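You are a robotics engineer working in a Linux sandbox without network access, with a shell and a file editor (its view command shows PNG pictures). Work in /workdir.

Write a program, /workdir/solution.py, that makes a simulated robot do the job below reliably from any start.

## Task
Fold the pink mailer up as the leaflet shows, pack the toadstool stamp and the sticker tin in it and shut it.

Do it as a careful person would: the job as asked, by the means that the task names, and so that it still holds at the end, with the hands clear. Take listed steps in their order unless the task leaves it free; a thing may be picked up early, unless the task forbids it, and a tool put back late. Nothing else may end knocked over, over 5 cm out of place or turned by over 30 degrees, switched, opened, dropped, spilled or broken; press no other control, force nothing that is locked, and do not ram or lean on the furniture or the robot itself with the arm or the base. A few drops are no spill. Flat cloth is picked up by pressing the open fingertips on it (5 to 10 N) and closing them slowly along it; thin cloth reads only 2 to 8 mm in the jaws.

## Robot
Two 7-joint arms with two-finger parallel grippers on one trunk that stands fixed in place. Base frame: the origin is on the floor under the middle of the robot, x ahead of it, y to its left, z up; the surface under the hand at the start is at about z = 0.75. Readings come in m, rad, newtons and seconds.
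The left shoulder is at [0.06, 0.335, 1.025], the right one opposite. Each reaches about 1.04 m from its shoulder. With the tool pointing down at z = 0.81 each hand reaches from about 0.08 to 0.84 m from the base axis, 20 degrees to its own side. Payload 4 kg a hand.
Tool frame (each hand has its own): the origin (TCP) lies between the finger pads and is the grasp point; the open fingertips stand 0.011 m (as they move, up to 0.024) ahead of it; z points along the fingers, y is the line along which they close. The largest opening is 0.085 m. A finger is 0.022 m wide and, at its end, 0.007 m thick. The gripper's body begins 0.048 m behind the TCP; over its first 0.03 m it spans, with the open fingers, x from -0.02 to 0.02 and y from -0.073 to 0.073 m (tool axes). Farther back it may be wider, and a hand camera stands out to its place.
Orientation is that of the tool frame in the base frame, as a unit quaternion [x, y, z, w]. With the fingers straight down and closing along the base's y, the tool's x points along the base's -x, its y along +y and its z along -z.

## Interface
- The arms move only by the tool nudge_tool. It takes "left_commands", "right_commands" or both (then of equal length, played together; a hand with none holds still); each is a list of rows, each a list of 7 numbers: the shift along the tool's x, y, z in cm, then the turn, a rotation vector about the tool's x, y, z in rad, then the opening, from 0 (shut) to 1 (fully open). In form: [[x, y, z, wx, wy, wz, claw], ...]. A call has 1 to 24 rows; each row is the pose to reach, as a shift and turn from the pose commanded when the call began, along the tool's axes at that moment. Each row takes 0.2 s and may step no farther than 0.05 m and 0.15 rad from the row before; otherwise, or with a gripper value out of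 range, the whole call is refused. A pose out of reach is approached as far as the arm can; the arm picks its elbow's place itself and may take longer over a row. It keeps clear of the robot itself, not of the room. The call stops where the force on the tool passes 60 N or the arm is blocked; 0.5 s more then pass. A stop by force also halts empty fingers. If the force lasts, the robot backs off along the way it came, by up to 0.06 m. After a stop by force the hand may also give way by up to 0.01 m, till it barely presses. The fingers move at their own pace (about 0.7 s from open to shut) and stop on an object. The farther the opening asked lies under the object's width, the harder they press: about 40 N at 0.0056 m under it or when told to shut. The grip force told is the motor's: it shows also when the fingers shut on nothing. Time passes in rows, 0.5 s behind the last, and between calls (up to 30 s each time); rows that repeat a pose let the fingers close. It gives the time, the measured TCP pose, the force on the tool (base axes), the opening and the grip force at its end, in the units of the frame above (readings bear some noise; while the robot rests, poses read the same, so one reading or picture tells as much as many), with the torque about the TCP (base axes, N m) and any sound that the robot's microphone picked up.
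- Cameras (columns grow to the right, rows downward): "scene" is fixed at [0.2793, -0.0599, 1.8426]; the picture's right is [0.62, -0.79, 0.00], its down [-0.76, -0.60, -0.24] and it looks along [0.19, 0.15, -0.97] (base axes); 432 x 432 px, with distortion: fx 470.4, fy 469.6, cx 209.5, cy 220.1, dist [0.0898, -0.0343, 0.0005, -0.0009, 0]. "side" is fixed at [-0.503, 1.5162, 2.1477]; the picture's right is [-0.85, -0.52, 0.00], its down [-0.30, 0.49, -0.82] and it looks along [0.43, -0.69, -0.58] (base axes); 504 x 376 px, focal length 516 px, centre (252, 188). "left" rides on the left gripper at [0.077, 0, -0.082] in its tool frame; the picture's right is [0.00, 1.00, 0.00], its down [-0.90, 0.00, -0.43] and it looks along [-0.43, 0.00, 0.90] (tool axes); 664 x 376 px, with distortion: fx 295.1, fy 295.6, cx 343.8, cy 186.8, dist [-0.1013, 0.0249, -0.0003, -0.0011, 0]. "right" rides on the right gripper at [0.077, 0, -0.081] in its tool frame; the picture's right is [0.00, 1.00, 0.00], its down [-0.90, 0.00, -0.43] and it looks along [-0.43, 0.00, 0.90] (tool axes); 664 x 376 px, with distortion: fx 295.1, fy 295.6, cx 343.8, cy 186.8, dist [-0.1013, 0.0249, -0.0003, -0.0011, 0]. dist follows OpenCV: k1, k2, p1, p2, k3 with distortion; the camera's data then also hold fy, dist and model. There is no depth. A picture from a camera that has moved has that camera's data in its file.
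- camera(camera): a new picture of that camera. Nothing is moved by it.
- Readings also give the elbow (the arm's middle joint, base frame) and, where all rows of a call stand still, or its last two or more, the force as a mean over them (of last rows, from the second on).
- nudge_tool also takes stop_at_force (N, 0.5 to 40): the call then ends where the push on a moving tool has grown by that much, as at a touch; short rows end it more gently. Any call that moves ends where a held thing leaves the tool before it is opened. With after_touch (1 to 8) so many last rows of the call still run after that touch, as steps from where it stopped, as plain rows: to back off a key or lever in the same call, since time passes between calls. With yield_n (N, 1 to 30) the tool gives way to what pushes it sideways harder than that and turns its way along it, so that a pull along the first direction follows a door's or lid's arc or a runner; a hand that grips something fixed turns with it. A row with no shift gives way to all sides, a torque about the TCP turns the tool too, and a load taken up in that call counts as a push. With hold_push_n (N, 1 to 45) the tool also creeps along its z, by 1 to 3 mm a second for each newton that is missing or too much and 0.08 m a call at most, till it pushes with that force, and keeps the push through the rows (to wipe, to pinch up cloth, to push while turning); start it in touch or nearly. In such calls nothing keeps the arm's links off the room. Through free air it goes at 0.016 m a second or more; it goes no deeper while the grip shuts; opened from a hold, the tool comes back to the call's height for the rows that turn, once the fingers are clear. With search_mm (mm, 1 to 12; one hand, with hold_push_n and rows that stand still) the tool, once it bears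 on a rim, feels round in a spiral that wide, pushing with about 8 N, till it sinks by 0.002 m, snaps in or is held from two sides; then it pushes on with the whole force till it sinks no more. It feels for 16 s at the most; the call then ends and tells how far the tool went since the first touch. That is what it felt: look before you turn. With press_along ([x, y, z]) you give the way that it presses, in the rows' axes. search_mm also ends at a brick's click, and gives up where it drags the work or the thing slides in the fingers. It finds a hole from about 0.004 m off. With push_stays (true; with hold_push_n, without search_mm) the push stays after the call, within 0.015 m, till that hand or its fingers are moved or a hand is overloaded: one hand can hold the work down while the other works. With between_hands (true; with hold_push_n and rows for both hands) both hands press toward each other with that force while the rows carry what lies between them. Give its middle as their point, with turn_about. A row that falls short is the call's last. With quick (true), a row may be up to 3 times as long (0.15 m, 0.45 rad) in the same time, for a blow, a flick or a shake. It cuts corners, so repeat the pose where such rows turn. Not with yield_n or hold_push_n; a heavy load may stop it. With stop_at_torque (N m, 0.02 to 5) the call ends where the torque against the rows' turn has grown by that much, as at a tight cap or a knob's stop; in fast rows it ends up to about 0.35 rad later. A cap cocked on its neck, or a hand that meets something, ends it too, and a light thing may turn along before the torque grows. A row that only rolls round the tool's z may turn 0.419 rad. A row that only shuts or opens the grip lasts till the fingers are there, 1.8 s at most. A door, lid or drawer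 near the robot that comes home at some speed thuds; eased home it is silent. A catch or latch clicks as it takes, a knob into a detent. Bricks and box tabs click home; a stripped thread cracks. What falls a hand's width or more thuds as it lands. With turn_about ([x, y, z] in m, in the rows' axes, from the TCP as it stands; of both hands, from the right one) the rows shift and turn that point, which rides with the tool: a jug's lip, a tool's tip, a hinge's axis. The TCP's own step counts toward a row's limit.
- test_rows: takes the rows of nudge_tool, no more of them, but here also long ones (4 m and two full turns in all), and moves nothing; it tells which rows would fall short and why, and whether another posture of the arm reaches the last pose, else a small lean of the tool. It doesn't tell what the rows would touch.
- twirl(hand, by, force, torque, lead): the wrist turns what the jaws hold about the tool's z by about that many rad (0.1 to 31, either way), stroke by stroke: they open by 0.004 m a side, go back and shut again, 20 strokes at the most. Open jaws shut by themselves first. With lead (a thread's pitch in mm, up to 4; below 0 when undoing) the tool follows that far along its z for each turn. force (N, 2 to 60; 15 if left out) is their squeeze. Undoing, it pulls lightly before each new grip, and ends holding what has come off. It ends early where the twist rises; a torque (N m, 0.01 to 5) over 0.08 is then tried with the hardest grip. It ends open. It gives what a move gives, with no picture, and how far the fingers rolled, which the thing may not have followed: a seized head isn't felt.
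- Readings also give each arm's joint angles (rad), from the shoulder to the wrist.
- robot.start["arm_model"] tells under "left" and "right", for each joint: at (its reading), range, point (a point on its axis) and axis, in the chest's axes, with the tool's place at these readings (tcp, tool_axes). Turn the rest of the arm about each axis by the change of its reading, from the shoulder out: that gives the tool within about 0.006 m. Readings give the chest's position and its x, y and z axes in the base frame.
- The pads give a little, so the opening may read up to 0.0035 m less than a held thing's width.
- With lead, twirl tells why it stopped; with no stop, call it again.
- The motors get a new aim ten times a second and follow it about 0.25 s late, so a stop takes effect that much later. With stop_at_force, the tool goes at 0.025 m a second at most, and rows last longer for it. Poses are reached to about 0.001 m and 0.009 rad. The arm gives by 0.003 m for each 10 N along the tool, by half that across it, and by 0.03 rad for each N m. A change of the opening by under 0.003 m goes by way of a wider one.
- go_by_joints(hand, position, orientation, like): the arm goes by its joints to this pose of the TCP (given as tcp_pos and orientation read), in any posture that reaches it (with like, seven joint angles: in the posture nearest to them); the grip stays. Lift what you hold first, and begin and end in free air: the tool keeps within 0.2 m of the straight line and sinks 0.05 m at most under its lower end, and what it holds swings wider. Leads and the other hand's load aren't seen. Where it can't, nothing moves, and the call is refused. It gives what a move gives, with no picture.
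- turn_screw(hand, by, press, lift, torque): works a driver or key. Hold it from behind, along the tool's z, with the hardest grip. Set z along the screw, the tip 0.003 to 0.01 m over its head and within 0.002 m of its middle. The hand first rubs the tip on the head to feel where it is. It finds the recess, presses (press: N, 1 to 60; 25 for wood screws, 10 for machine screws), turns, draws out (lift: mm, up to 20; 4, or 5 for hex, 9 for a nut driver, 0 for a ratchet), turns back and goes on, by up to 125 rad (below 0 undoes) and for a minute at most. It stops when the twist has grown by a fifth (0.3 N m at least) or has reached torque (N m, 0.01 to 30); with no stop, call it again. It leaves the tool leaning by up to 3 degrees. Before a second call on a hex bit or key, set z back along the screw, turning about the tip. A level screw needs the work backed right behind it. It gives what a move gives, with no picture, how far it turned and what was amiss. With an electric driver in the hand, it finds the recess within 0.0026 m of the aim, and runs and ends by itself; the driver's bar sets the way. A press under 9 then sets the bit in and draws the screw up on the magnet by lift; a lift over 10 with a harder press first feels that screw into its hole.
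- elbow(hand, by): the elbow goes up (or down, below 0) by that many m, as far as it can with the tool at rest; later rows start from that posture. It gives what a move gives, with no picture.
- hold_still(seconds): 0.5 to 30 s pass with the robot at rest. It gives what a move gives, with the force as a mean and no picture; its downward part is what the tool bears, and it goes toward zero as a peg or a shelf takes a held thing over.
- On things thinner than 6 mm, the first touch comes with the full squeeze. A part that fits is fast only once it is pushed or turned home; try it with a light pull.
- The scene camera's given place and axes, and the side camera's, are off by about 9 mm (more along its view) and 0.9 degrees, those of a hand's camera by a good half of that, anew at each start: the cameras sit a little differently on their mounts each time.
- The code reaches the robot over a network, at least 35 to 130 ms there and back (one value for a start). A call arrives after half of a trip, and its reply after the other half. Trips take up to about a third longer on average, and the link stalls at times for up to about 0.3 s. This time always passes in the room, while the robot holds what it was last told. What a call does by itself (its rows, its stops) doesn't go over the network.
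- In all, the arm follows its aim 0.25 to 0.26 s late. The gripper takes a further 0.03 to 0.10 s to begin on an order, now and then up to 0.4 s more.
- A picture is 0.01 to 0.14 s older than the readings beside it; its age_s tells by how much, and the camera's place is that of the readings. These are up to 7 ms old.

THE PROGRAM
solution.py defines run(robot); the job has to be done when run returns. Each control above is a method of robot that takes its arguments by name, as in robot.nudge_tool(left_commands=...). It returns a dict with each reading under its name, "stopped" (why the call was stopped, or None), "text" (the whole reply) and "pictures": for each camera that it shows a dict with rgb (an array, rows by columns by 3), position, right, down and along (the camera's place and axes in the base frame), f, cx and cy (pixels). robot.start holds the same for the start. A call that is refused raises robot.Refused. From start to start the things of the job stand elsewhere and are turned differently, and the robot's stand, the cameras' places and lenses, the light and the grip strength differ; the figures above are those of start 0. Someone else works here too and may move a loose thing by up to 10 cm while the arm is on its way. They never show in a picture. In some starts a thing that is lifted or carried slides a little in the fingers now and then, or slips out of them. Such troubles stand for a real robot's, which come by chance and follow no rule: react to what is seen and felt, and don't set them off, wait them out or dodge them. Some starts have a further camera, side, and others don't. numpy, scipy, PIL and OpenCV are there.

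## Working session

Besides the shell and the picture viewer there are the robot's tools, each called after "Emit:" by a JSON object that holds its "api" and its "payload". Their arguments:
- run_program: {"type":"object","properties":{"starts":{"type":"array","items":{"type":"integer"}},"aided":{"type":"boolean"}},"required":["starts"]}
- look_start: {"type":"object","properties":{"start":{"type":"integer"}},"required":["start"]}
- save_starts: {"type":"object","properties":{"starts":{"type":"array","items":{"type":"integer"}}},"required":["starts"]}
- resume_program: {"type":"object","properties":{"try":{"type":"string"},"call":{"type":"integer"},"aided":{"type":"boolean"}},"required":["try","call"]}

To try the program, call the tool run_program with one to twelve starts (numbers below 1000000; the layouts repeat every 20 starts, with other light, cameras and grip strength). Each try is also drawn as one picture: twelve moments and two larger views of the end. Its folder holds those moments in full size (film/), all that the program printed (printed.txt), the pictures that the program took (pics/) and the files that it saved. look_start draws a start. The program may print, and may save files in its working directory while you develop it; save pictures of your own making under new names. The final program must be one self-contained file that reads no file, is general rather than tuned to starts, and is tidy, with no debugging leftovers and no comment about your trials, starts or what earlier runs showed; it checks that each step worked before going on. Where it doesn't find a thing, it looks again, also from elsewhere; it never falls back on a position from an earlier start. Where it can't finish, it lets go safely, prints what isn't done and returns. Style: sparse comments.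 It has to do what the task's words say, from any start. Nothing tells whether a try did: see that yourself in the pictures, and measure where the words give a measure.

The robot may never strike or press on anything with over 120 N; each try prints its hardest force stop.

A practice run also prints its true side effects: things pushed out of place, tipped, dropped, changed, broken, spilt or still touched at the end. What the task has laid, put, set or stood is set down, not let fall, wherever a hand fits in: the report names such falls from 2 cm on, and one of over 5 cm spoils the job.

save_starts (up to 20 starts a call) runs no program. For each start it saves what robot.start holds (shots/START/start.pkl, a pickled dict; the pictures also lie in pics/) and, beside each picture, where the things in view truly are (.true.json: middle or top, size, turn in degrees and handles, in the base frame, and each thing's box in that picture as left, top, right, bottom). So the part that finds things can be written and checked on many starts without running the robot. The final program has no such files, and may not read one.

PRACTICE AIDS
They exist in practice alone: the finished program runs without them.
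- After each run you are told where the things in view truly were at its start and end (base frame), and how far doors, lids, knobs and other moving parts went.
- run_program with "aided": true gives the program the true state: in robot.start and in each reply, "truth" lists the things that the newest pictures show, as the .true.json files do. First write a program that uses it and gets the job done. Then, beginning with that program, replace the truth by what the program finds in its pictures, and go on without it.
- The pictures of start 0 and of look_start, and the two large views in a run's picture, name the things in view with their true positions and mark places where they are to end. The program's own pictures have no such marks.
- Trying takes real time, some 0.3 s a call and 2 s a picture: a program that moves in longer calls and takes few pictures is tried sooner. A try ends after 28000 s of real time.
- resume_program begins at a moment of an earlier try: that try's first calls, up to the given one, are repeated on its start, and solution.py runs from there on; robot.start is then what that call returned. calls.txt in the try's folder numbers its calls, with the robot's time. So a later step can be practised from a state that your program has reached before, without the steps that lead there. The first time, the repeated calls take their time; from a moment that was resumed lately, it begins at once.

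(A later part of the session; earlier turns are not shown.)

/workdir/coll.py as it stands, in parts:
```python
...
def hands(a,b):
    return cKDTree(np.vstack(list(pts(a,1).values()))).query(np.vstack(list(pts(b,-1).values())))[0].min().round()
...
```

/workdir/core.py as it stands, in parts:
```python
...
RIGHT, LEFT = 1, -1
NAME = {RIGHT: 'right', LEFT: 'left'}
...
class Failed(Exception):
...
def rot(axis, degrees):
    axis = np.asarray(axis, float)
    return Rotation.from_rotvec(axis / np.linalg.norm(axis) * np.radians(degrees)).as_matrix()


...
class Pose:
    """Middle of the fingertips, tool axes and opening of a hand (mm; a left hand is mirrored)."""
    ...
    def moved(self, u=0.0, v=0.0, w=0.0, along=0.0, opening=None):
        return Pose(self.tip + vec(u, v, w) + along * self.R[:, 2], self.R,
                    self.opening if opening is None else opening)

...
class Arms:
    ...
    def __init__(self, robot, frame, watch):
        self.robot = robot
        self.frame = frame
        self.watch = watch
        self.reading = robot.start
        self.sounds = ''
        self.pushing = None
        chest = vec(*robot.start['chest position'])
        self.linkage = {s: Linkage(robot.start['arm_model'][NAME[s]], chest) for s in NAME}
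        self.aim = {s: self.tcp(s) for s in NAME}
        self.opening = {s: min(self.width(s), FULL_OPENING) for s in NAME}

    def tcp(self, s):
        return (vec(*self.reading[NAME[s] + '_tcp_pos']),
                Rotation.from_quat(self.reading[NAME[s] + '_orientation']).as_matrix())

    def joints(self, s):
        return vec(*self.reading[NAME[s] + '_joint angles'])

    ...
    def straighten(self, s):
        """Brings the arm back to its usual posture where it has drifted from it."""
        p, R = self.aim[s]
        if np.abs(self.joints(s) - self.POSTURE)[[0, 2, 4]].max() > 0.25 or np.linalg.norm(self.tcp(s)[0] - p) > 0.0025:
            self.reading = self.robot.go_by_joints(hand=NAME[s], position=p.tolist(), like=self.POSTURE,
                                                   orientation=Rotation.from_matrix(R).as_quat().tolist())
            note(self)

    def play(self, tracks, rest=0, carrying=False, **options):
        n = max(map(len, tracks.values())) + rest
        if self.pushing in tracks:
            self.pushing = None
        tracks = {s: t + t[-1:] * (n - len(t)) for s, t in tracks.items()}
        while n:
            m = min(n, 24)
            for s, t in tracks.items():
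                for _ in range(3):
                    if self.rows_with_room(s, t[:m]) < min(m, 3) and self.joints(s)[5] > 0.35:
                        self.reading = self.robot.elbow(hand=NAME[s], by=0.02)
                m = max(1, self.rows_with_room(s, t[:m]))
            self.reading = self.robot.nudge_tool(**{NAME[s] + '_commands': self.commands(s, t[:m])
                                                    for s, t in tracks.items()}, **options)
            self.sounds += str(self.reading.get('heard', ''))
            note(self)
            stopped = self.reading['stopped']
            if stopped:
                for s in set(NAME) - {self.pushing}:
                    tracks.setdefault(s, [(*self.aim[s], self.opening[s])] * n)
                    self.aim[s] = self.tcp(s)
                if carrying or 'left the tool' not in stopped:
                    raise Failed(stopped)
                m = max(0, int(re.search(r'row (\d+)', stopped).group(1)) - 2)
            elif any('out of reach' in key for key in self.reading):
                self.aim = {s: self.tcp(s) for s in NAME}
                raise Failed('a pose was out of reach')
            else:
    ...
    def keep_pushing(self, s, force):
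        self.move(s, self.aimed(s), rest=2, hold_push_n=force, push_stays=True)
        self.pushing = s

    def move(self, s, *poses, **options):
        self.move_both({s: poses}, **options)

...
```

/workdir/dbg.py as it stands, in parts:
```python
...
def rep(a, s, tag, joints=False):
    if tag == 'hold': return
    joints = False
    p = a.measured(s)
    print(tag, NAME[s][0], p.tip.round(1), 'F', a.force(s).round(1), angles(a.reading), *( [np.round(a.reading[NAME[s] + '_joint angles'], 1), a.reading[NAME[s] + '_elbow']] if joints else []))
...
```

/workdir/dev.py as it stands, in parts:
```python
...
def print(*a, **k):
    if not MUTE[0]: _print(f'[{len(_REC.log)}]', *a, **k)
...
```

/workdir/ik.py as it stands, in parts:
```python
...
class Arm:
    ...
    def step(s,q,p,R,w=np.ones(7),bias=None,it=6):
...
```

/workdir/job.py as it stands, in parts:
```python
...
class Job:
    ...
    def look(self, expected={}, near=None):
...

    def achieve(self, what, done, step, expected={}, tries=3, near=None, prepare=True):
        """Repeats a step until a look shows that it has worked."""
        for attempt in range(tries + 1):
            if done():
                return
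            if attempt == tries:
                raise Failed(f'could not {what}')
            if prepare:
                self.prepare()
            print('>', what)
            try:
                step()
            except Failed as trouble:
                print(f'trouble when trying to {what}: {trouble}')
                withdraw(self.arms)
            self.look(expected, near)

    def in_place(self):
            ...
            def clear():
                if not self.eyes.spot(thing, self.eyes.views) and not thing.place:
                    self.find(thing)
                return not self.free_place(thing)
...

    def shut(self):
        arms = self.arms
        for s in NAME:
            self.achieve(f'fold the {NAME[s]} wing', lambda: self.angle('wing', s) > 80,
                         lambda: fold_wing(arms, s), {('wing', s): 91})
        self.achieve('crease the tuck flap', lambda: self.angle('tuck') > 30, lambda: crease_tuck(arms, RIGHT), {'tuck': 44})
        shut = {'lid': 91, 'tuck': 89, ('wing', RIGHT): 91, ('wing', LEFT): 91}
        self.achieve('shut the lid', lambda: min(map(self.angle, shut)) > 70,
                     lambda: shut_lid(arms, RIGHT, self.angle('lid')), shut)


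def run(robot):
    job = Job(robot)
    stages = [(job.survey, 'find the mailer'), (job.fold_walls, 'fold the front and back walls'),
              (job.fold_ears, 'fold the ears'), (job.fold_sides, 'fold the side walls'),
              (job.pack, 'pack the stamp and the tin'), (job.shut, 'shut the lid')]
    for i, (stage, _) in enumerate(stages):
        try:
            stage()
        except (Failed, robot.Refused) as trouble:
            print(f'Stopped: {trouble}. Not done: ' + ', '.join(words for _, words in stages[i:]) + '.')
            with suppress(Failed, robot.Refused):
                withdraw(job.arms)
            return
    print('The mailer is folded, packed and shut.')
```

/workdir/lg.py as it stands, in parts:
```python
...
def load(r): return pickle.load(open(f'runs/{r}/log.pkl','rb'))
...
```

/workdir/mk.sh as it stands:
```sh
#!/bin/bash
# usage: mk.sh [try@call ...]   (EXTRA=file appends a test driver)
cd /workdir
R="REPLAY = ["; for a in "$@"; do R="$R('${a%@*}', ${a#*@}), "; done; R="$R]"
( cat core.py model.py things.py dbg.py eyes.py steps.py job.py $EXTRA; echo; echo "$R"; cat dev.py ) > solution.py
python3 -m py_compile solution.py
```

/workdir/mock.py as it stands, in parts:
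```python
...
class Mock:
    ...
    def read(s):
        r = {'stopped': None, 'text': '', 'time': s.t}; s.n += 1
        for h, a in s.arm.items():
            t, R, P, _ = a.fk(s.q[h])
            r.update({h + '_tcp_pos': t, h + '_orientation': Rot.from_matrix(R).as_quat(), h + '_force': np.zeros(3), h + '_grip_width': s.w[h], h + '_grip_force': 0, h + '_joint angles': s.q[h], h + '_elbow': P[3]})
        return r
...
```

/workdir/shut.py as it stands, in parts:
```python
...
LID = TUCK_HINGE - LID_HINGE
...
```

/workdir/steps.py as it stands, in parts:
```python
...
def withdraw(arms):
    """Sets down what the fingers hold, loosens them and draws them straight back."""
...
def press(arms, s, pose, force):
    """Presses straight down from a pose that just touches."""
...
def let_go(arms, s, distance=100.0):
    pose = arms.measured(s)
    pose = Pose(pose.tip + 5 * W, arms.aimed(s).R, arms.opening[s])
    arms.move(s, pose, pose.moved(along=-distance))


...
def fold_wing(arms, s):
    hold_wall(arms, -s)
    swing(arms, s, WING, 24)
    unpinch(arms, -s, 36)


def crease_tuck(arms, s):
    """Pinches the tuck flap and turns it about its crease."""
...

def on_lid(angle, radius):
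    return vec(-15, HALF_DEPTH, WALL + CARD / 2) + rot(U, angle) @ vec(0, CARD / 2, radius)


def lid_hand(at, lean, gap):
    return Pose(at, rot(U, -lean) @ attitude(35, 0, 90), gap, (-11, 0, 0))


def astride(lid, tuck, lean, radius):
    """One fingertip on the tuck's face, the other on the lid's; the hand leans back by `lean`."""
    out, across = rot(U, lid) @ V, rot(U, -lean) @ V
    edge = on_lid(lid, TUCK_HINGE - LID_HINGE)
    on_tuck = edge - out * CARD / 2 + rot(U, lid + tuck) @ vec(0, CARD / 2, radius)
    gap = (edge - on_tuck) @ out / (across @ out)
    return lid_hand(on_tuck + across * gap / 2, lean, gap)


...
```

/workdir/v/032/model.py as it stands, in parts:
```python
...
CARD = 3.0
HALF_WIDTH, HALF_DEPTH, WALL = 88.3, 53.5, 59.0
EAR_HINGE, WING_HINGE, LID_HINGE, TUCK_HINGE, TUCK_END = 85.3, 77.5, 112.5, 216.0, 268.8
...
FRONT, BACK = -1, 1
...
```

Emit:
{"api": "resume_program", "payload": {"try": "033_start48", "call": 412, "aided": true}}

```text
start 48: the program ran to its end; ended at 772 s after 0 calls; force stops 0; side effects: none; picture: runs/035_start48/film.png
truly, at the start (base frame, m): pink mailer middle [0.47, 0.014, 0.751], turned -59.0 degrees; toadstool stamp middle [0.463, 0.25, 0.759], turned -178.0 degrees; pink mailer inside top [0.473, 0.017, 0.753], turned -59.0 degrees; sticker tin middle [0.489, -0.268, 0.758], turned -115.0 degrees; pink mailer right inner wall middle [0.564, -0.143, 0.751], turned to 0.0 degrees (shut 90.0, open 0.0); pink mailer right front ear middle [0.455, -0.12, 0.751], turned to -0.0 degrees (shut 90.0, open 0.0); pink mailer right wall top middle [0.547, -0.115, 0.751], turned to 0.0 degrees (shut 90.0, open 0.0); pink mailer right outer wall middle [0.53, -0.087, 0.751], turned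 to -0.0 degrees (shut 90.0, open 0.0); pink mailer left back ear middle [0.484, 0.149, 0.751], turned to 0.0 degrees (shut 90.0, open 0.0); pink mailer left lid wing middle [0.561, 0.184, 0.751], turned to 0.0 degrees (shut 90.0, open 0.0); pink mailer left inner wall middle [0.376, 0.172, 0.751], turned to 0.0 degrees (shut 90.0, open 0.0); pink mailer left wall top middle [0.393, 0.144, 0.751], turned to 0.0 degrees (shut 90.0, open 0.0); pink mailer left outer wall middle [0.409, 0.116, 0.751], turned to -0.0 degrees (shut 90.0, open 0.0); pink mailer right back ear middle [0.596, -0.037, 0.751], turned to 0.0 degrees (shut 90.0, open 0.0); pink mailer front wall middle [0.399, -0.028, 0.751], turned to 0.0 degrees (shut 90.0, open 0.0); pink mailer lid middle [0.611, 0.099, 0.751], turned to -0.0 degrees (shut 90.0, open 0.0)
truly, at the end (base frame, m): pink mailer middle [0.519, 0.066, 0.751], turned -88.0 degrees; toadstool stamp middle [0.521, 0.111, 0.762], turned 3.0 degrees; pink mailer inside top [0.523, 0.066, 0.753], turned -88.0 degrees; sticker tin middle [0.519, 0.049, 0.761], turned -60.0 degrees; pink mailer left lid wing middle [0.557, 0.144, 0.864], turned to 91.1 degrees (shut 90.0, open 0.0); pink mailer right lid wing middle [0.563, -0.01, 0.864], turned to 91.1 degrees (shut 90.0, open 0.0); pink mailer tuck flap middle [0.569, 0.067, 0.933], turned to 45.8 degrees (shut 90.0, open 0.0); pink mailer right wall top middle [0.522, -0.02, 0.811], turned to 81.1 degrees (shut 90.0, open 0.0); pink mailer left wall top middle [0.516, 0.151, 0.811], turned to 82.2 degrees (shut 90.0, open 0.0); pink mailer right outer wall middle [0.522, -0.023, 0.781], turned to 89.6 degrees (shut 90.0, open 0.0); pink mailer left outer wall middle [0.516, 0.154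, 0.781], turned to 89.5 degrees (shut 90.0, open 0.0); pink mailer right back ear middle [0.554, -0.018, 0.781], turned to 89.4 degrees (shut 90.0, open 0.0); pink mailer right inner wall middle [0.522, -0.016, 0.783], turned to 98.1 degrees (shut 90.0, open 0.0); pink mailer left back ear middle [0.548, 0.152, 0.781], turned to 89.4 degrees (shut 90.0, open 0.0); pink mailer right front ear middle [0.491, -0.021, 0.781], turned to 89.4 degrees (shut 90.0, open 0.0); pink mailer left inner wall middle [0.516, 0.147, 0.782], turned to 97.0 degrees (shut 90.0, open 0.0)
truly, parts that move: pink mailer right inner wall turns from 90 (shut) to 0 (open) degrees: 0 at the start, 0 to 98.1 on the way, 98.1 at the end; pink mailer right front ear turns from 90 (shut) to 0 (open) degrees: -0 at the start, -0 to 89.4 on the way, 89.4 at the end; pink mailer right wall top turns from 90 (shut) to 0 (open) degrees: 0 at the start, 0 to 81.1 on the way, 81.1 at the end; pink mailer right outer wall turns from 90 (shut) to 0 (open) degrees: -0 at the start, -0 to 89.6 on the way, 89.6 at the end; pink mailer left back ear turns from 90 (shut) to 0 (open) degrees: 0 at the start, 0 to 89.4 on the way, 89.4 at the end; pink mailer left lid wing turns from 90 (shut) to 0 (open) degrees: 0 at the start, 0 to 91.1 on the way, 91.1 at the end; pink mailer left inner wall turns from 90 (shut) to 0 (open) degrees: 0 at the start, 0 to 97 on the way, 97 at the end; pink mailer left wall top turns from 90 (shut) to 0 (open) degrees: 0 at the start, 0 to 82.2 on the way, 82.2 at the end
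replay ('033_start48', 412) 6.9297695
^^^^^^^^^^^^^^
                 lambda: start_wall(arms, hand, e), {('wall', e): 43}, tries=4)
                 ^^^^^^^^^^^^^^^^^^^^^^^^^^^^^^^^^^^^^^^^^^^^^^^^^^^^^^^^^^^^^^
  File "solution.py", line 1178, in achieve
    self.look(expected, near)
    ~~~~~~~~~^^^^^^^^^^^^^^^^
  File "solution.py", line 1131, in look
    stand_by(self.arms, *near.origin[:2])
    ~~~~~~~~^^^^^^^^^^^^^^^^^^^^^^^^^^^^^
  File "solution.py", line 685, in stand_by
    arms.straighten(s)
    ~~~~~~~~~~~~~~~^^^
  File "solution.py", line 193, in straighten
    self.reading = self.robot.go_by_joints(hand=NAME[s], position=p.tolist(), like=self.POSTURE,
                   ~~~~~~~~~~~~~~~~~~~~~~~^^^^^^^^^^^^^^^^^^^^^^^^^^^^^^^^^^^^^^^^^^^^^^^^^^^^^^
                                           orientation=Rotation.from_matrix(R).as_quat().tolist())
                                           ^^^^^^^^^^^^^^^^^^^^^^^^^^^^^^^^^^^^^^^^^^^^^^^^^^^^^^^
  File "solution.py", line 1328, in call
    if n != name: raise RuntimeError(f'replay mismatch at {i + 1}: {n} vs {name}')
                  ^^^^^^^^^^^^^^^^^^^^^^^^^^^^^^^^^^^^^^^^^^^^^^^^^^^^^^^^^^^^^^^^
RuntimeError: replay mismatch at 141: camera vs go_by_joints
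```

```bash
cd /workdir && cat runs/035_start48/printed.txt | cut -c1-200 | sed 's/lbe=.*lwt=[0-9]* //' | head -60
```

```text
replay ('033_start48', 412) 6.9297695
^^^^^^^^^^^^^^
                 lambda: start_wall(arms, hand, e), {('wall', e): 43}, tries=4)
                 ^^^^^^^^^^^^^^^^^^^^^^^^^^^^^^^^^^^^^^^^^^^^^^^^^^^^^^^^^^^^^^
  File "solution.py", line 1178, in achieve
    self.look(expected, near)
    ~~~~~~~~~^^^^^^^^^^^^^^^^
  File "solution.py", line 1131, in look
    stand_by(self.arms, *near.origin[:2])
    ~~~~~~~~^^^^^^^^^^^^^^^^^^^^^^^^^^^^^
  File "solution.py", line 685, in stand_by
    arms.straighten(s)
    ~~~~~~~~~~~~~~~^^^
  File "solution.py", line 193, in straighten
    self.reading = self.robot.go_by_joints(hand=NAME[s], position=p.tolist(), like=self.POSTURE,
                   ~~~~~~~~~~~~~~~~~~~~~~~^^^^^^^^^^^^^^^^^^^^^^^^^^^^^^^^^^^^^^^^^^^^^^^^^^^^^^
                                           orientation=Rotation.from_matrix(R).as_quat().tolist())
                                           ^^^^^^^^^^^^^^^^^^^^^^^^^^^^^^^^^^^^^^^^^^^^^^^^^^^^^^^
  File "solution.py", line 1328, in call
    if n != name: raise RuntimeError(f'replay mismatch at {i + 1}: {n} vs {name}')
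                  ^^^^^^^^^^^^^^^^^^^^^^^^^^^^^^^^^^^^^^^^^^^^^^^^^^^^^^^^^^^^^^^^
RuntimeError: replay mismatch at 141: camera vs go_by_joints
```

```bash
cd /workdir && cat > /tmp/d.py <<'E'
import pickle,sys,numpy as np
from scipy.spatial.transform import Rotation as Ro
for run in ['033_start48','033_start50','033_start52','034_start48']:
    D=pickle.load(open(f'/workdir/runs/{run}/log.pkl','rb')); st=D['start']
    aim={h:(np.array(st[h+'_tcp_pos']),Ro.from_quat(st[h+'_orientation']).as_matrix()) for h in('left','right')}
    out=[]
    L=D['log']
    for i,(n,k,r) in enumerate(L):
        if isinstance(r,str): continue
        if n=='nudge_tool':
            for h in aim:
                c=k.get(h+'_commands')
                if c:
                    p,R=aim[h]; aim[h]=(p+R@np.array(c[-1][:3])/100,R@Ro.from_rotvec(c[-1][3:6]).as_matrix())
                if r['stopped']: aim[h]=(np.array(r[h+'_tcp_pos']),Ro.from_quat(r[h+'_orientation']).as_matrix())
            if len(k)==2 and 'left_commands' in k and 'right_commands' in k and r['left_tcp_pos'][2]>0.99 and L[i+1][0]!='nudge_tool':
                out.append(f"{i+1}:"+'/'.join(f"{np.linalg.norm(aim[h][0]-r[h+'_tcp_pos'])*1000:.1f}" for h in aim))
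        if n=='go_by_joints': aim[k['hand']]=(np.array(k['position']),Ro.from_quat(k['orientation']).as_matrix())
    print(run,*out)
E
python3 /tmp/d.py
```

```text
033_start48 2:1.0/1.4 7:0.3/2.1 10:1.9/1.0 13:1.2/1.5 27:0.9/1.3 41:0.2/1.3 55:1.2/1.0 66:1.0/2.0 86:2.6/1.8 106:2.1/2.0 119:1.6/3.9 140:1.7/4.3 157:2.5/2.9 189:0.9/3.0 209:4.2/1.1 232:1.7/2.5 256:1.4/0.4 288:4.4/1.6 314:4.3/0.8 330:4.7/0.1 342:2.8/0.4 358:1.7/3.0 374:1.6/2.6 390:0.6/4.1 408:3.0/2.9 432:1.0/3.1 453:1.2/0.8 476:2.5/1.2
033_start50 4:0.9/1.4 6:1.3/2.5 10:0.6/1.0 13:0.4/0.6 16:0.8/0.5 31:0.4/0.5 45:0.5/0.3 56:1.2/2.3 79:1.6/0.4 98:1.2/1.9 111:1.7/1.5 131:1.4/3.3 149:1.2/3.1 175:0.8/1.7 195:1.7/2.1 220:2.0/1.5 239:0.9/1.5 279:1.4/3.5 309:1.9/1.4 325:1.0/0.8 337:2.0/1.3 353:0.3/1.9 369:0.9/0.9 385:1.7/1.8 402:0.5/2.0 424:1.6/0.6 445:0.6/1.3 466:1.6/1.5
033_start52 3:1.5/1.8 7:1.2/1.1 10:0.9/0.4 13:0.6/1.2 27:0.9/1.1 38:1.2/1.2 59:2.1/1.8 79:0.6/1.8 92:2.1/1.0 111:0.8/2.2 129:1.1/3.2 156:0.5/2.8 177:1.0/1.9 200:0.8/1.4 221:1.0/0.7 253:1.6/1.5 279:0.9/1.8 295:2.8/1.9 306:1.7/2.0 322:0.9/1.2 338:1.6/1.3 354:2.3/1.4 371:3.8/1.2 395:1.2/1.6 417:0.9/0.6 439:1.1/1.8
034_start48 2:1.0/1.4 7:0.3/2.1 10:1.9/1.0 13:1.2/1.5 27:0.9/1.3 41:0.2/1.3 55:1.2/1.0 66:1.0/2.0 86:2.6/1.8 106:2.1/2.0 119:1.6/3.9 140:1.7/4.3 157:2.5/2.9 189:0.9/3.0 209:4.2/1.1 232:1.7/2.5 256:1.4/0.4 288:4.4/1.6 314:4.3/0.8 330:4.7/0.1 342:2.8/0.4 358:1.7/3.0 374:1.6/2.6 390:0.6/4.1 408:3.0/2.9 432:11.8/2.6 455:13.1/3.4 475:13.1/2.8
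```

```bash
cd /workdir && python3 - <<'E'
s=open('core.py').read()
s=s.replace("""        if self.pushing in tracks:
            self.pushing = None
""","")
s=s.replace("""                for s in set(NAME) - {self.pushing}:
""","""                for s in {*tracks, *(set(NAME) - self.pushing)}:
""")
s=s.replace("self.pushing = None\n        chest","self.pushing = set()\n        chest")
s=s.replace("        self.pushing = s\n","        self.pushing.add(s)\n")
s=s.replace("""        p, R = self.aim[s]
        if np.abs(self.joints(s) - self.POSTURE)[[0, 2, 4]].max() > 0.25 or np.linalg.norm(self.tcp(s)[0] - p) > 0.0025:
""","""        if np.abs(self.joints(s) - self.POSTURE)[[0, 2, 4]].max() > 0.25 or s in self.pushing:
            self.pushing.discard(s)
            p, R = self.aim[s]
""")
s=s.replace('"""Brings the arm back to its usual posture where it has drifted from it."""','"""Brings the arm back to its usual posture and its aim where it has drifted from them."""')
open('core.py','w').write(s)
E
grep -n pushing core.py; ./mk.sh 033_start48@412 033_start50@405 033_start52@374
cat > pr.sh <<'E'
#!/bin/bash
# pr.sh RUN : short printed.txt
cut -c1-230 runs/$1/printed.txt | sed -E 's/ (lbe|lfe|liw|low|lwt|rbe|rfe|riw|row|rwt)=[0-9-]+//g; s/ ear\+-=.*inner-=[0-9]+//' | tail -${2:-60}
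E
chmod +x pr.sh
```

```text
126:        self.pushing = set()
191:        if np.abs(self.joints(s) - self.POSTURE)[[0, 2, 4]].max() > 0.25 or s in self.pushing:
192:            self.pushing.discard(s)
214:                for s in {*tracks, *(set(NAME) - self.pushing)}:
229:    def keep_pushing(self, s, force):
231:        self.pushing.add(s)
```

Emit:
{"api": "resume_program", "payload": {"try": "033_start48", "call": 412, "aided": true}}

```text
start 48: the program ran to its end; ended at 896 s after 47 calls; force stops 0; side effects: mailer flap is still touched; picture: runs/036_start48/film.png
truly, at the start (base frame, m): pink mailer middle [0.47, 0.014, 0.751], turned -59.0 degrees; toadstool stamp middle [0.463, 0.25, 0.759], turned -178.0 degrees; pink mailer inside top [0.473, 0.017, 0.753], turned -59.0 degrees; sticker tin middle [0.489, -0.268, 0.758], turned -115.0 degrees; pink mailer right inner wall middle [0.564, -0.143, 0.751], turned to 0.0 degrees (shut 90.0, open 0.0); pink mailer right front ear middle [0.455, -0.12, 0.751], turned to -0.0 degrees (shut 90.0, open 0.0); pink mailer right wall top middle [0.547, -0.115, 0.751], turned to 0.0 degrees (shut 90.0, open 0.0); pink mailer right outer wall middle [0.53, -0.087, 0.751], turned to -0.0 degrees (shut 90.0, open 0.0); pink mailer left back ear middle [0.484, 0.149, 0.751], turned to 0.0 degrees (shut 90.0, open 0.0); pink mailer left lid wing middle [0.561, 0.184, 0.751], turned to 0.0 degrees (shut 90.0, open 0.0); pink mailer left inner wall middle [0.376, 0.172, 0.751], turned to 0.0 degrees (shut 90.0, open 0.0); pink mailer left wall top middle [0.393, 0.144, 0.751], turned to 0.0 degrees (shut 90.0, open 0.0); pink mailer left outer wall middle [0.409, 0.116, 0.751], turned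 to -0.0 degrees (shut 90.0, open 0.0); pink mailer right back ear middle [0.596, -0.037, 0.751], turned to 0.0 degrees (shut 90.0, open 0.0); pink mailer front wall middle [0.399, -0.028, 0.751], turned to 0.0 degrees (shut 90.0, open 0.0); pink mailer lid middle [0.611, 0.099, 0.751], turned to -0.0 degrees (shut 90.0, open 0.0)
truly, at the end (base frame, m): pink mailer middle [0.542, 0.067, 0.751], turned -79.0 degrees; toadstool stamp middle [0.537, 0.113, 0.762], turned 12.0 degrees; pink mailer tuck flap middle [0.476, 0.055, 0.851], turned to 7.0 degrees (shut 90.0, open 0.0); pink mailer lid middle [0.549, 0.069, 0.828], turned to 72.0 degrees (shut 90.0, open 0.0); pink mailer left wall top middle [0.526, 0.151, 0.811], turned to 82.5 degrees (shut 90.0, open 0.0); pink mailer front wall middle [0.489, 0.057, 0.781], turned to 87.4 degrees (shut 90.0, open 0.0); pink mailer left lid wing middle [0.527, 0.142, 0.808], turned to 91.0 degrees (shut 90.0, open 0.0); pink mailer right wall top middle [0.559, -0.016, 0.811], turned to 81.2 degrees (shut 90.0, open 0.0); pink mailer left outer wall middle [0.526, 0.154, 0.781], turned to 89.5 degrees (shut 90.0, open 0.0); pink mailer left inner wall middle [0.527, 0.147, 0.782], turned to 96.7 degrees (shut 90.0, open 0.0); pink mailer right inner wall middle [0.558, -0.012, 0.783], turned to 98.0 degrees (shut 90.0, open 0.0); pink mailer right outer wall middle [0.559, -0.019, 0.781], turned to 89.6 degrees (shut 90.0, open 0.0); pink mailer back wall middle [0.596, 0.078, 0.781], turned to 88.2 degrees (shut 90.0, open 0.0); mailer leaflet middle [0.834, 0.115, 0.883], turned -78.0 degrees
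truly, parts that move: pink mailer right inner wall turns from 90 (shut) to 0 (open) degrees: 0 at the start, 0 to 98.1 on the way, 98 at the end; pink mailer right front ear turns from 90 (shut) to 0 (open) degrees: -0 at the start, -0 to 89.5 on the way, 89.4 at the end; pink mailer right wall top turns from 90 (shut) to 0 (open) degrees: 0 at the start, 0 to 81.2 on the way, 81.2 at the end; pink mailer right outer wall turns from 90 (shut) to 0 (open) degrees: -0 at the start, -0 to 89.6 on the way, 89.6 at the end; pink mailer left back ear turns from 90 (shut) to 0 (open) degrees: 0 at the start, 0 to 90.7 on the way, 89.5 at the end; pink mailer left lid wing turns from 90 (shut) to 0 (open) degrees: 0 at the start, 0 to 91.1 on the way, 91 at the end; pink mailer left inner wall turns from 90 (shut) to 0 (open) degrees: 0 at the start, 0 to 97 on the way, 96.7 at the end; pink mailer left wall top turns from 90 (shut) to 0 (open) degrees: 0 at the start, 0 to 82.5 on the way, 82.5 at the end
rwt=81 tf=3
[427]   STOP stopped in row 1 (right hand): the held thing left the tool; the commanded pose is now the measured one
[428] in r [-22.3 -27.4  97.5] F [2.7 0.4 3. ] 542,68 11 t0 bw=85 fw=88 lbe=91 lfe=90 liw=97 llw=91 low=90 lwt=82 l=70 rlw=91 rwt=81 tf=-3
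[429] in r [-22.2 -33.5  83.5] F [2.4 1.4 2.7] 542,68 11 t0 fw=88 lbe=91 lfe=90 liw=97 llw=91 low=90 lwt=82 l=77 rfe=89 rlw=91 rwt=81 tf=-6
[430]   STOP stopped in row 2 (right hand): the held thing left the tool; the commanded pose is now the measured one
[431] in r [-22.3 -35.2  79. ] F [-0.7 -2.2  1.5] 542,68 11 t0 fw=88 lbe=91 lfe=90 liw=97 llw=91 low=90 lwt=82 l=79 rfe=89 rlw=91 rwt=81 tf=-8
[432] let r [-23.5 -53.9  69.2] F [0.7 0.6 0.8] 542,68 11 t0 bw=87 fw=88 lbe=91 lfe=90 liw=97 llw=91 low=90 lwt=82 l=80 rfe=89 rlw=91 tf=-1
[433] home r [-23.8 -56.2  59.6] F [ 1.  -0.2  8.5] 542,68 11 t0 bw=87 fw=87 lbe=91 lfe=90 liw=97 llw=91 low=90 lwt=82 l=93 rfe=89 rlw=91 tf=-8
[434] off r [-23.1 -88.1 161.4] F [-0.7 -0.3 -1.3] 542,68 11 t0 bw=88 fw=87 lbe=91 lfe=90 liw=97 llw=91 low=90 lwt=82 l=52 rlw=91 rwt=81 tf=2
[441] SEEN 541,69 11 wall-=88 wall+=87 lid=53 tuck=4 ear+-=93 ear++=87 wing+=97 outer+=88 top+=91 inner+=95 ear--=91 ear-+=79 wing-=95 outer-=88 top-=88 inner-=97 1.000
[441] > shut the lid
[449] held l [94.8 -7.8 58.6] F [ 1.4 -2.9 30.8] 542,68 11 t0 bw=88 fw=87 lfe=90 liw=97 llw=91 low=90 lwt=82 l=52 riw=98 rlw=91 rwt=81 tf=2
[450] stays l [94.7 -7.7 58.5] F [ 1.9 -4.  35. ] 542,68 11 t0 bw=88 fw=87 lfe=90 liw=97 llw=91 low=90 lwt=82 l=52 riw=98 rlw=91 rwt=81 tf=2
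[452] in r [-21.7 -37.5 133.8] F [-0.3 -0.4  0.9] 542,68 11 t0 bw=88 fw=87 lfe=90 liw=97 llw=91 low=90 lwt=82 l=65 riw=98 rlw=91 rwt=81 tf=5
[453] in r [-22.8 -24.6 112.9] F [ 0.2 -0.2  0.4] 542,68 11 t0 bw=88 fw=87 lfe=90 liw=97 llw=91 low=90 lwt=82 l=72 riw=98 rlw=91 rwt=81 tf=5
[454] in r [-23.2 -21.  109.4] F [ 0.9 -1.   1. ] 542,68 11 t0 bw=88 fw=87 lfe=90 liw=97 llw=91 low=90 lwt=82 l=73 riw=98 rlw=91 rwt=81 tf=5
[455] in r [-23.  -26.8  98.8] F [ 0.2 -0.7  0.2] 542,68 11 t0 bw=88 fw=87 lfe=90 liw=97 llw=91 low=90 lwt=82 l=80 riw=98 rlw=91 rwt=81 tf=5
[456] in r [-23.3 -32.1  83.5] F [-0.5  0.3  0.6] 542,68 11 t0 bw=88 fw=87 lfe=90 liw=97 llw=91 low=90 lwt=82 l=89 riw=98 rlw=91 rwt=81 tf=5
[457] in r [-23.1 -33.7  80.1] F [0.3 0.  2.9] 542,68 11 t0 bw=88 fw=87 lfe=90 liw=97 llw=91 low=90 lwt=82 l=91 riw=98 rlw=91 rwt=81 tf=5
[458] Stopped: refused: the rows must be a list of 1 to 24 entries. Not done: shut the lid.
```

```bash
cd /workdir && ./pr.sh 036_start48
```

```text
replay ('033_start48', 412) 6.9297695
[412] SEEN 521,66 2 wall-=87 wall+=86 tuck=45 1.000
[412] > shut the lid
[420] held l [93.9 -7.4 59. ] F [ 0.6 -2.7 31.3] 519,65 2 t0 bw=86 fw=88 llw=91 l=-1 rlw=91 tf=46
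[421] stays l [93.8 -7.3 59.1] F [ 3.  -4.5 35.9] 519,65 2 t0 bw=86 fw=88 llw=91 l=-1 rlw=91 tf=46
[423] in r [-23.7  36.5 184.4] F [0.6 0.2 0.3] 520,65 2 t0 bw=86 fw=88 llw=91 rlw=91 tf=46
[424] in r [-23.5  36.5 174.5] F [ 1.9 -0.4 18.4] 520,65 2 t0 bw=86 fw=88 llw=91 l=3 rlw=91 tf=50
[425] in r [-23.7  14.1 167.1] F [ 7.1 -3.3 35. ] 520,65 2 t0 bw=86 fw=88 llw=91 l=15 rlw=91 tf=52
[426] in r [-23.5 -15.4 119.5] F [-0.5 -1.1  4.6] 542,68 11 t0 bw=83 fw=88 llw=91 l=60 rlw=91 tf=3
[427]   STOP stopped in row 1 (right hand): the held thing left the tool; the commanded pose is now the measured one
[428] in r [-22.3 -27.4  97.5] F [2.7 0.4 3. ] 542,68 11 t0 bw=85 fw=88 llw=91 l=70 rlw=91 tf=-3
[429] in r [-22.2 -33.5  83.5] F [2.4 1.4 2.7] 542,68 11 t0 fw=88 llw=91 l=77 rlw=91 tf=-6
[430]   STOP stopped in row 2 (right hand): the held thing left the tool; the commanded pose is now the measured one
[431] in r [-22.3 -35.2  79. ] F [-0.7 -2.2  1.5] 542,68 11 t0 fw=88 llw=91 l=79 rlw=91 tf=-8
[432] let r [-23.5 -53.9  69.2] F [0.7 0.6 0.8] 542,68 11 t0 bw=87 fw=88 llw=91 l=80 rlw=91 tf=-1
[433] home r [-23.8 -56.2  59.6] F [ 1.  -0.2  8.5] 542,68 11 t0 bw=87 fw=87 llw=91 l=93 rlw=91 tf=-8
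[434] off r [-23.1 -88.1 161.4] F [-0.7 -0.3 -1.3] 542,68 11 t0 bw=88 fw=87 llw=91 l=52 rlw=91 tf=2
[441] SEEN 541,69 11 wall-=88 wall+=87 lid=53 tuck=4 1.000
[441] > shut the lid
[449] held l [94.8 -7.8 58.6] F [ 1.4 -2.9 30.8] 542,68 11 t0 bw=88 fw=87 llw=91 l=52 rlw=91 tf=2
[450] stays l [94.7 -7.7 58.5] F [ 1.9 -4.  35. ] 542,68 11 t0 bw=88 fw=87 llw=91 l=52 rlw=91 tf=2
[452] in r [-21.7 -37.5 133.8] F [-0.3 -0.4  0.9] 542,68 11 t0 bw=88 fw=87 llw=91 l=65 rlw=91 tf=5
[453] in r [-22.8 -24.6 112.9] F [ 0.2 -0.2  0.4] 542,68 11 t0 bw=88 fw=87 llw=91 l=72 rlw=91 tf=5
[454] in r [-23.2 -21.  109.4] F [ 0.9 -1.   1. ] 542,68 11 t0 bw=88 fw=87 llw=91 l=73 rlw=91 tf=5
[455] in r [-23.  -26.8  98.8] F [ 0.2 -0.7  0.2] 542,68 11 t0 bw=88 fw=87 llw=91 l=80 rlw=91 tf=5
[456] in r [-23.3 -32.1  83.5] F [-0.5  0.3  0.6] 542,68 11 t0 bw=88 fw=87 llw=91 l=89 rlw=91 tf=5
[457] in r [-23.1 -33.7  80.1] F [0.3 0.  2.9] 542,68 11 t0 bw=88 fw=87 llw=91 l=91 rlw=91 tf=5
[458] Stopped: refused: the rows must be a list of 1 to 24 entries. Not done: shut the lid.
```

```bash
cd /workdir && for r in 40 42 43 47 51 48 50 52; do echo "== $r"; grep -m1 -B1 -A3 "> shut the lid" runs/033_start$r/printed.txt | cut -c1-230 | sed -E 's/ (lbe|lfe|liw|low|lwt|rbe|rfe|riw|row|rwt)=[0-9-]+//g; s/ ear\+-=.*inner-=[0-9]+//' | grep -v "> shut"; done
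```

```text
== 40
[380] SEEN 532,73 6 wall-=87 wall+=86 tuck=44 0.999
[388] held l [ 92.2 -13.7  59.6] F [ 0.6 -2.2 16.4] 532,73 6 t0 bw=88 fw=86 llw=91 l=-1 rlw=90 tf=44
[391] in r [  5.8 -35.2  83.1] F [-2.9 -0.5  1.9] 532,73 6 t0 fw=86 llw=91 l=67 rlw=90 tf=104
[392] let r [  8.4 -52.   70.6] F [0.4 1.9 2.7] 532,73 6 t0 fw=86 llw=91 l=69 rlw=90 tf=101
== 42
[394] SEEN 524,74 2 wall-=87 wall+=86 tuck=45 1.000
[402] held l [ 94.  -14.2  59.1] F [ 0.8 -1.4 16.2] 526,74 2 t0 bw=88 fw=87 llw=91 l=-1 rlw=90 tf=44
[405] in r [  5.8 -33.4  80.7] F [1.  0.9 2.2] 526,74 2 t0 fw=87 llw=91 l=69 rlw=90 tf=106
[406] let r [  5.3 -52.8  70.1] F [0.4 0.8 1.6] 526,74 2 t0 fw=87 llw=91 l=70 rlw=90 tf=101
== 43
[418] SEEN 532,74 6 wall-=87 wall+=87 tuck=44 1.000
[426] held l [ 93.4 -15.2  59.3] F [ 0.7 -1.2 16.1] 531,74 6 t0 bw=88 fw=86 llw=91 rlw=91 tf=44
[429] in r [  6.  -35.6  81.9] F [-1.9 -1.9  2.5] 531,74 6 t0 fw=86 llw=91 l=68 rlw=91 tf=104
[430] let r [  7.2 -52.5  71.1] F [1.4 2.  2.3] 531,74 6 t0 fw=83 llw=91 l=68 rlw=91 tf=99
== 47
[395] SEEN 525,67 3 wall-=86 wall+=87 tuck=46 0.999
[402] held l [ 93.6 -15.3  60. ] F [ 0.3 -2.  14.4] 527,68 3 t0 bw=88 fw=86 llw=91 rlw=90 tf=44
[405] in r [  6.6 -34.9  80.3] F [-0.2 -1.5  1.5] 527,68 3 t0 fw=86 llw=91 l=70 rlw=90 tf=101
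[406] let r [  6.6 -53.3  70.6] F [-1.3  1.1  1.7] 527,68 3 t0 fw=86 llw=91 l=70 rlw=90 tf=101
== 51
[381] SEEN 526,69 4 wall-=87 wall+=87 tuck=47 1.000
[389] held l [ 93.2 -14.9  59.8] F [ 0.5 -0.8 16.1] 527,69 3 t0 bw=87 fw=86 llw=90 rlw=90 tf=44
[392] in r [  5.7 -34.   82.3] F [-0.7 -1.3  2.4] 527,69 3 t0 fw=86 llw=90 l=68 rlw=90 tf=104
[393] let r [  5.5 -52.9  71.8] F [0.6 1.3 2.3] 527,69 3 t0 fw=86 llw=90 l=69 rlw=90 tf=101
== 48
[412] SEEN 521,66 2 wall-=87 wall+=86 tuck=45 1.000
[421] held l [ 93.3 -14.5  59.4] F [ 0.5 -1.  17.9] 521,65 2 t0 bw=87 fw=87 llw=91 l=-1 rlw=91 tf=45
[423]   STOP stopped in row 19 (right hand): the held thing left the tool; the commanded pose is now the measured one
[424] in r [  5.1 -33.8  81.1] F [-0.6 -0.8  1.4] 532,65 5 t0 fw=87 llw=91 l=81 rlw=91 tf=64
== 50
[405] SEEN 531,73 6 wall-=87 wall+=86 tuck=46 0.999
[413] held l [ 93.7 -14.4  59.4] F [ 0.7 -1.1 16.4] 531,73 6 t0 bw=88 fw=87 llw=91 l=-1 rlw=90 tf=44
[415]   STOP stopped in row 16 (right hand): the held thing left the tool; the commanded pose is now the measured one
[416] in r [  4.3 -35.1  80.1] F [-0.3 -2.3  1.6] 540,74 9 t0 fw=87 llw=91 l=78 rlw=90 tf=71
== 52
[374] SEEN 521,64 2 wall-=86 wall+=87 tuck=46 0.999
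[383] held l [ 93.9 -14.1  59.8] F [ 0.6 -1.  17.6] 522,65 2 t0 bw=88 fw=86 llw=91 l=-1 rlw=91 tf=44
[385]   STOP stopped in row 15 (right hand): the held thing left the tool; the commanded pose is now the measured one
[386]   STOP stopped in row 6 (right hand): the held thing left the tool; the commanded pose is now the measured one
```

```bash
cd /workdir
python3 - <<'E'
s=open('steps.py').read()
a=s.index("def astride(")
s=s[:a]+'''def on_tuck(lid, tuck, radius):
    return on_lid(lid, LID) + CARD / 2 * (rot(U, lid + tuck) - rot(U, lid)) @ V + radius * rot(U, lid + tuck) @ W


def astride(lid, tuck, lean, radius, slack):
    """One fingertip on the tuck's face, the other `slack` off the lid's; the hand leans back by `lean`."""
    out, across, at = rot(U, lid) @ V, rot(U, -lean) @ V, on_tuck(lid, tuck, radius)
    gap = (on_lid(lid, LID) - at) @ out / (across @ out) + slack
    return lid_hand(at + across * gap / 2, lean, gap)


def steady(arms, s):
    """Presses on a side wall's top, clear of the lid's way."""
    press(arms, s, Pose((93, -8, WALL + 3.5), (14, 0, -90)), 30)
    arms.keep_pushing(s, 32); rep(arms, s, 'stays')


def shut_lid(arms, s, lid):
    """Pinches the tuck flap inward, lowers it behind the front wall and presses the lid home."""
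    steady(arms, -s)
    pressing = [lid_hand(on_lid(angle, 72) - rot(U, -lean) @ V * 40, lean, 80)
                for angle, lean in ((73, -28), (80, -20), (88, -12), (93, -10))]
    if lid < AJAR:
        marks = np.array([(lid, 30, 15, 42, 24), (lid, 45, 15, 43, 20), (lid + 7, 75, 15, 43, 18),
                          (lid + 9, 103, 14, 41, 12), (lid / 2 + 13, 106, 8, 40, 0), (28, 108, -4, 38, 0),
                          (48, 110, -16, 34, 0), (60, 110, -25, 32, 0), (72, 108, -30, 27, 0)])
        path = [astride(*(a + t * (b - a))) for a, b in zip(marks, marks[1:]) for t in (1 / 3, 2 / 3, 1)]
        arms.move(s, astride(*marks[0]).moved(along=-70), astride(*marks[0]))
        for i in range(0, 24, 3):
            arms.move(s, *path[i:i + 3], rest=1); rep(arms, s, 'in')
    else:
        arms.move(s, pressing[0].moved(w=100), pressing[0].moved(w=30))
    arms.move(s, pressing[0], step=5, rest=2); rep(arms, s, 'let')
    arms.move(s, *pressing[1:], step=5, rest=2); rep(arms, s, 'home')
    arms.move(s, pressing[-1].moved(v=-12, w=15), pressing[-1].moved(v=-30, w=110)); rep(arms, s, 'off')
    let_go(arms, -s)


def raise_lid(arms, s, lid, tuck):
    """Pushes a half-shut lid back up by the tuck flap's edge."""
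    def finger(angle):
        bend = np.interp(angle, (lid - 40, lid), (tuck * 0.6, tuck))
        lean = np.clip(angle + bend - 10, 10, 40)
        return Pose(on_tuck(angle, bend, TUCK), (0, -lean, 180), 0, (-11, 0, -18))

    steady(arms, -s)
    start = finger(lid).moved(v=-22, w=-8)
    arms.move(s, start.moved(along=-80), start)
    arms.move(s, *map(finger, np.arange(lid, -19, -6)), rest=2); rep(arms, s, 'raised')
    arms.move(s, *map(finger, (-5, 10)), finger(10).moved(v=-40, w=50)); rep(arms, s, 'off')
    let_go(arms, -s)
'''
s=s.replace("def on_lid(angle","LID, TUCK = TUCK_HINGE - LID_HINGE, TUCK_END - TUCK_HINGE\nAJAR = 62\n\n\ndef on_lid(angle")
open('steps.py','w').write(s)
s=open('job.py').read()
a=s.index("    def shut(self):"); b=s.index("def run(robot)")
s=s[:a]+'''    def shut(self):
        arms = self.arms
        wings = {('wing', s): 91 for s in NAME}
        for _ in range(4):
            if self.angle('lid') < AJAR:
                self.achieve('raise the lid', lambda: self.angle('lid') < 12,
                             lambda: raise_lid(arms, RIGHT, self.angle('lid'), self.angle('tuck')), {'lid': 0, 'tuck': 30, **wings})
                for s in NAME:
                    self.achieve(f'fold the {NAME[s]} wing', lambda: self.angle('wing', s) > 80,
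                                 lambda: fold_wing(arms, s), {('wing', s): 91})
                self.achieve('crease the tuck flap', lambda: self.angle('tuck') > 30, lambda: crease_tuck(arms, RIGHT), {'tuck': 44})
            lean = self.angle('lid') + 1.5 * (self.angle('wall', BACK) - 89.5)
            self.attempt('shut the lid', lambda: shut_lid(arms, RIGHT, lean), {'lid': 91, 'tuck': 89, **wings})
            if self.angle('lid') > 80 and self.angle('tuck') > 65:
                return
        raise Failed('the lid does not stay shut')


'''+s[b:]
s=s.replace('''            print('>', what)
            try:
                step()
            except Failed as trouble:
                print(f'trouble when trying to {what}: {trouble}')
                withdraw(self.arms)
            self.look(expected, near)
''','''            self.attempt(what, step, expected, near)
''')
s=s.replace('''    def achieve(self''','''    def attempt(self, what, step, expected, near=None):
        print('>', what)
        try:
            step()
        except Failed as trouble:
            print(f'trouble when trying to {what}: {trouble}')
            withdraw(self.arms)
        self.look(expected, near)

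    def achieve(self''')
s=s.replace("for attempt in range(tries + 1):","for tried in range(tries + 1):").replace("if attempt == tries:","if tried == tries:")
open('job.py','w').write(s)
E
cat > /tmp/c.py <<'E'
exec(open('coll.py').read()); exec(open('steps.py').read())
H=Pose((93,-8,62.5),(14,0,-90))
base={('wall',1):90,('wall',-1):87}
for s in (1,-1): base.update({('outer',s):90,('top',s):82,('inner',s):98,('wing',s):91,('ear',s,1):90,('ear',s,-1):90})
lid=-5
for m in [(lid, 30, 15, 42, 24), (lid, 45, 15, 43, 20), (lid + 7, 75, 15, 43, 18),(lid + 9, 103, 14, 41, 12), (lid / 2 + 13, 106, 8, 40, 0), (28, 108, -4, 38, 0),(48, 110, -16, 34, 0), (60, 110, -25, 32, 0), (72, 108, -30, 27, 0)]:
    p=astride(*m); a={**base,'lid':m[0],'tuck':m[1]}
    print(m,p.tip.round(),round(p.opening),hands(p,H),clear(p,1,a,6),joints(p,.52))
lid=53
for tuck in (45,3):
  for angle in np.arange(lid,-19,-12):
    bend = np.interp(angle, (lid - 40, lid), (tuck * 0.6, tuck)); lean = np.clip(angle + bend - 10, 10, 40)
    p=Pose(on_tuck(angle, bend, TUCK), (0, -lean, 180), 0, (-11, 0, -18))
    print(angle,bend,p.tip.round(),hands(p,H),clear(p,1,{**base,'lid':angle,'tuck':bend},8),joints(p,.52))
E
python3 /tmp/c.py; ./mk.sh 033_start48@412 033_start50@405 033_start52@374
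```

```text
(-5, 30, 15, 42, 24) [-24.  70. 203.] 46 63.0 pad/tuck:-1 [ 1.  -0.7  1.4  1.4]
(-5, 45, 15, 43, 20) [-24.  62. 197.] 51 61.0 pad/tuck:-1 [ 1.  -0.7  1.4  1.4]
(2, 75, 15, 43, 18) [-24.  40. 173.] 63 55.0 pad/tuck:0 [ 1.2 -0.7  1.3  1.5]
(4, 103, 14, 41, 12) [-24.  35. 153.] 56 51.0 pad/tuck:0 [ 1.2 -0.7  1.2  1.5]
(10.5, 106, 8, 40, 0) [-24.  20. 149.] 43 51.0 pad/lid:0 pad/tuck:0 finger/lid:6 [ 1.4 -0.7  1.1  1.6]
(28, 108, -4, 38, 0) [-24.  -2. 133.] 42 47.0 pad/lid:1 pad/tuck:0 [ 1.7 -0.9  0.7  1.9]
(48, 110, -16, 34, 0) [-24. -20. 110.] 40 47.0 pad/lid:0 pad/tuck:0 [ 2.  -1.4  0.5  2.5]
(60, 110, -25, 32, 0) [-24. -28.  95.] 39 53.0 pad/lid:0 pad/tuck:0 [ 2.1 -2.1  0.4  3.3]
(72, 108, -30, 27, 0) [-24. -33.  80.] 37 55.0 pad/wall-:3 pad/lid:0 pad/tuck:0 [ 2.2 -0.6  0.1  1.8]
53 45.0 [-15. -79.  96.] 45.0 pad/tuck:-1 finger/tuck:4 [2.1 1.4 0.6 0.8]
41 39.6 [-15. -63. 128.] 43.0 pad/tuck:-0 finger/tuck:4 [2.  1.3 0.6 1. ]
29 34.2 [-15. -40. 155.] 35.0 pad/tuck:-1 finger/tuck:3 [2.  1.1 0.6 1.2]
17 28.8 [-15. -12. 176.] 25.0 pad/tuck:-1 finger/tuck:3 [1.8 0.9 0.6 1.6]
5 27.0 [-15.  14. 188.] 18.0 pad/tuck:-1 finger/tuck:3 [1.5 0.4 0.8 2.2]
-7 27.0 [-15.  42. 194.] 21.0 pad/tuck:-1 finger/tuck:3 [1.2 0.1 1.2 2.5]
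53 3.0 [-15. -69. 133.] 47.0 pad/tuck:-1 finger/tuck:3 [2.  1.2 0.6 1. ]
41 2.64 [-15. -49. 157.] 37.0 pad/tuck:-1 finger/tuck:3 [1.9 0.9 0.6 1.5]
29 2.28 [-15. -27. 176.] 23.0 pad/tuck:-1 finger/tuck:3 [1.6 0.4 0.8 2.1]
17 1.92 [-15.  -0. 190.] 19.0 pad/tuck:-1 finger/tuck:3 [1.3 0.1 1.1 2.4]
5 1.7999999999999998 [-15.  32. 197.] 20.0 pad/tuck:-1 finger/tuck:3 [1.2 0.1 1.2 2.4]
-7 1.7999999999999998 [-15.  65. 196.] 31.0 pad/tuck:-1 finger/tuck:2 [1.1 0.1 1.2 2.5]
```

```bash
cd /workdir && sed -i 's/return Pose(on_tuck(angle, bend, TUCK), (0, -lean, 180), 0, (-11, 0, -18))/return Pose(on_tuck(angle, bend, TUCK) + 15 * U, (10, -lean, 180), 0, (-11, 0, -18))/' steps.py && ./mk.sh 033_start48@412 033_start50@405 033_start52@374
```

```text
(no output)
```

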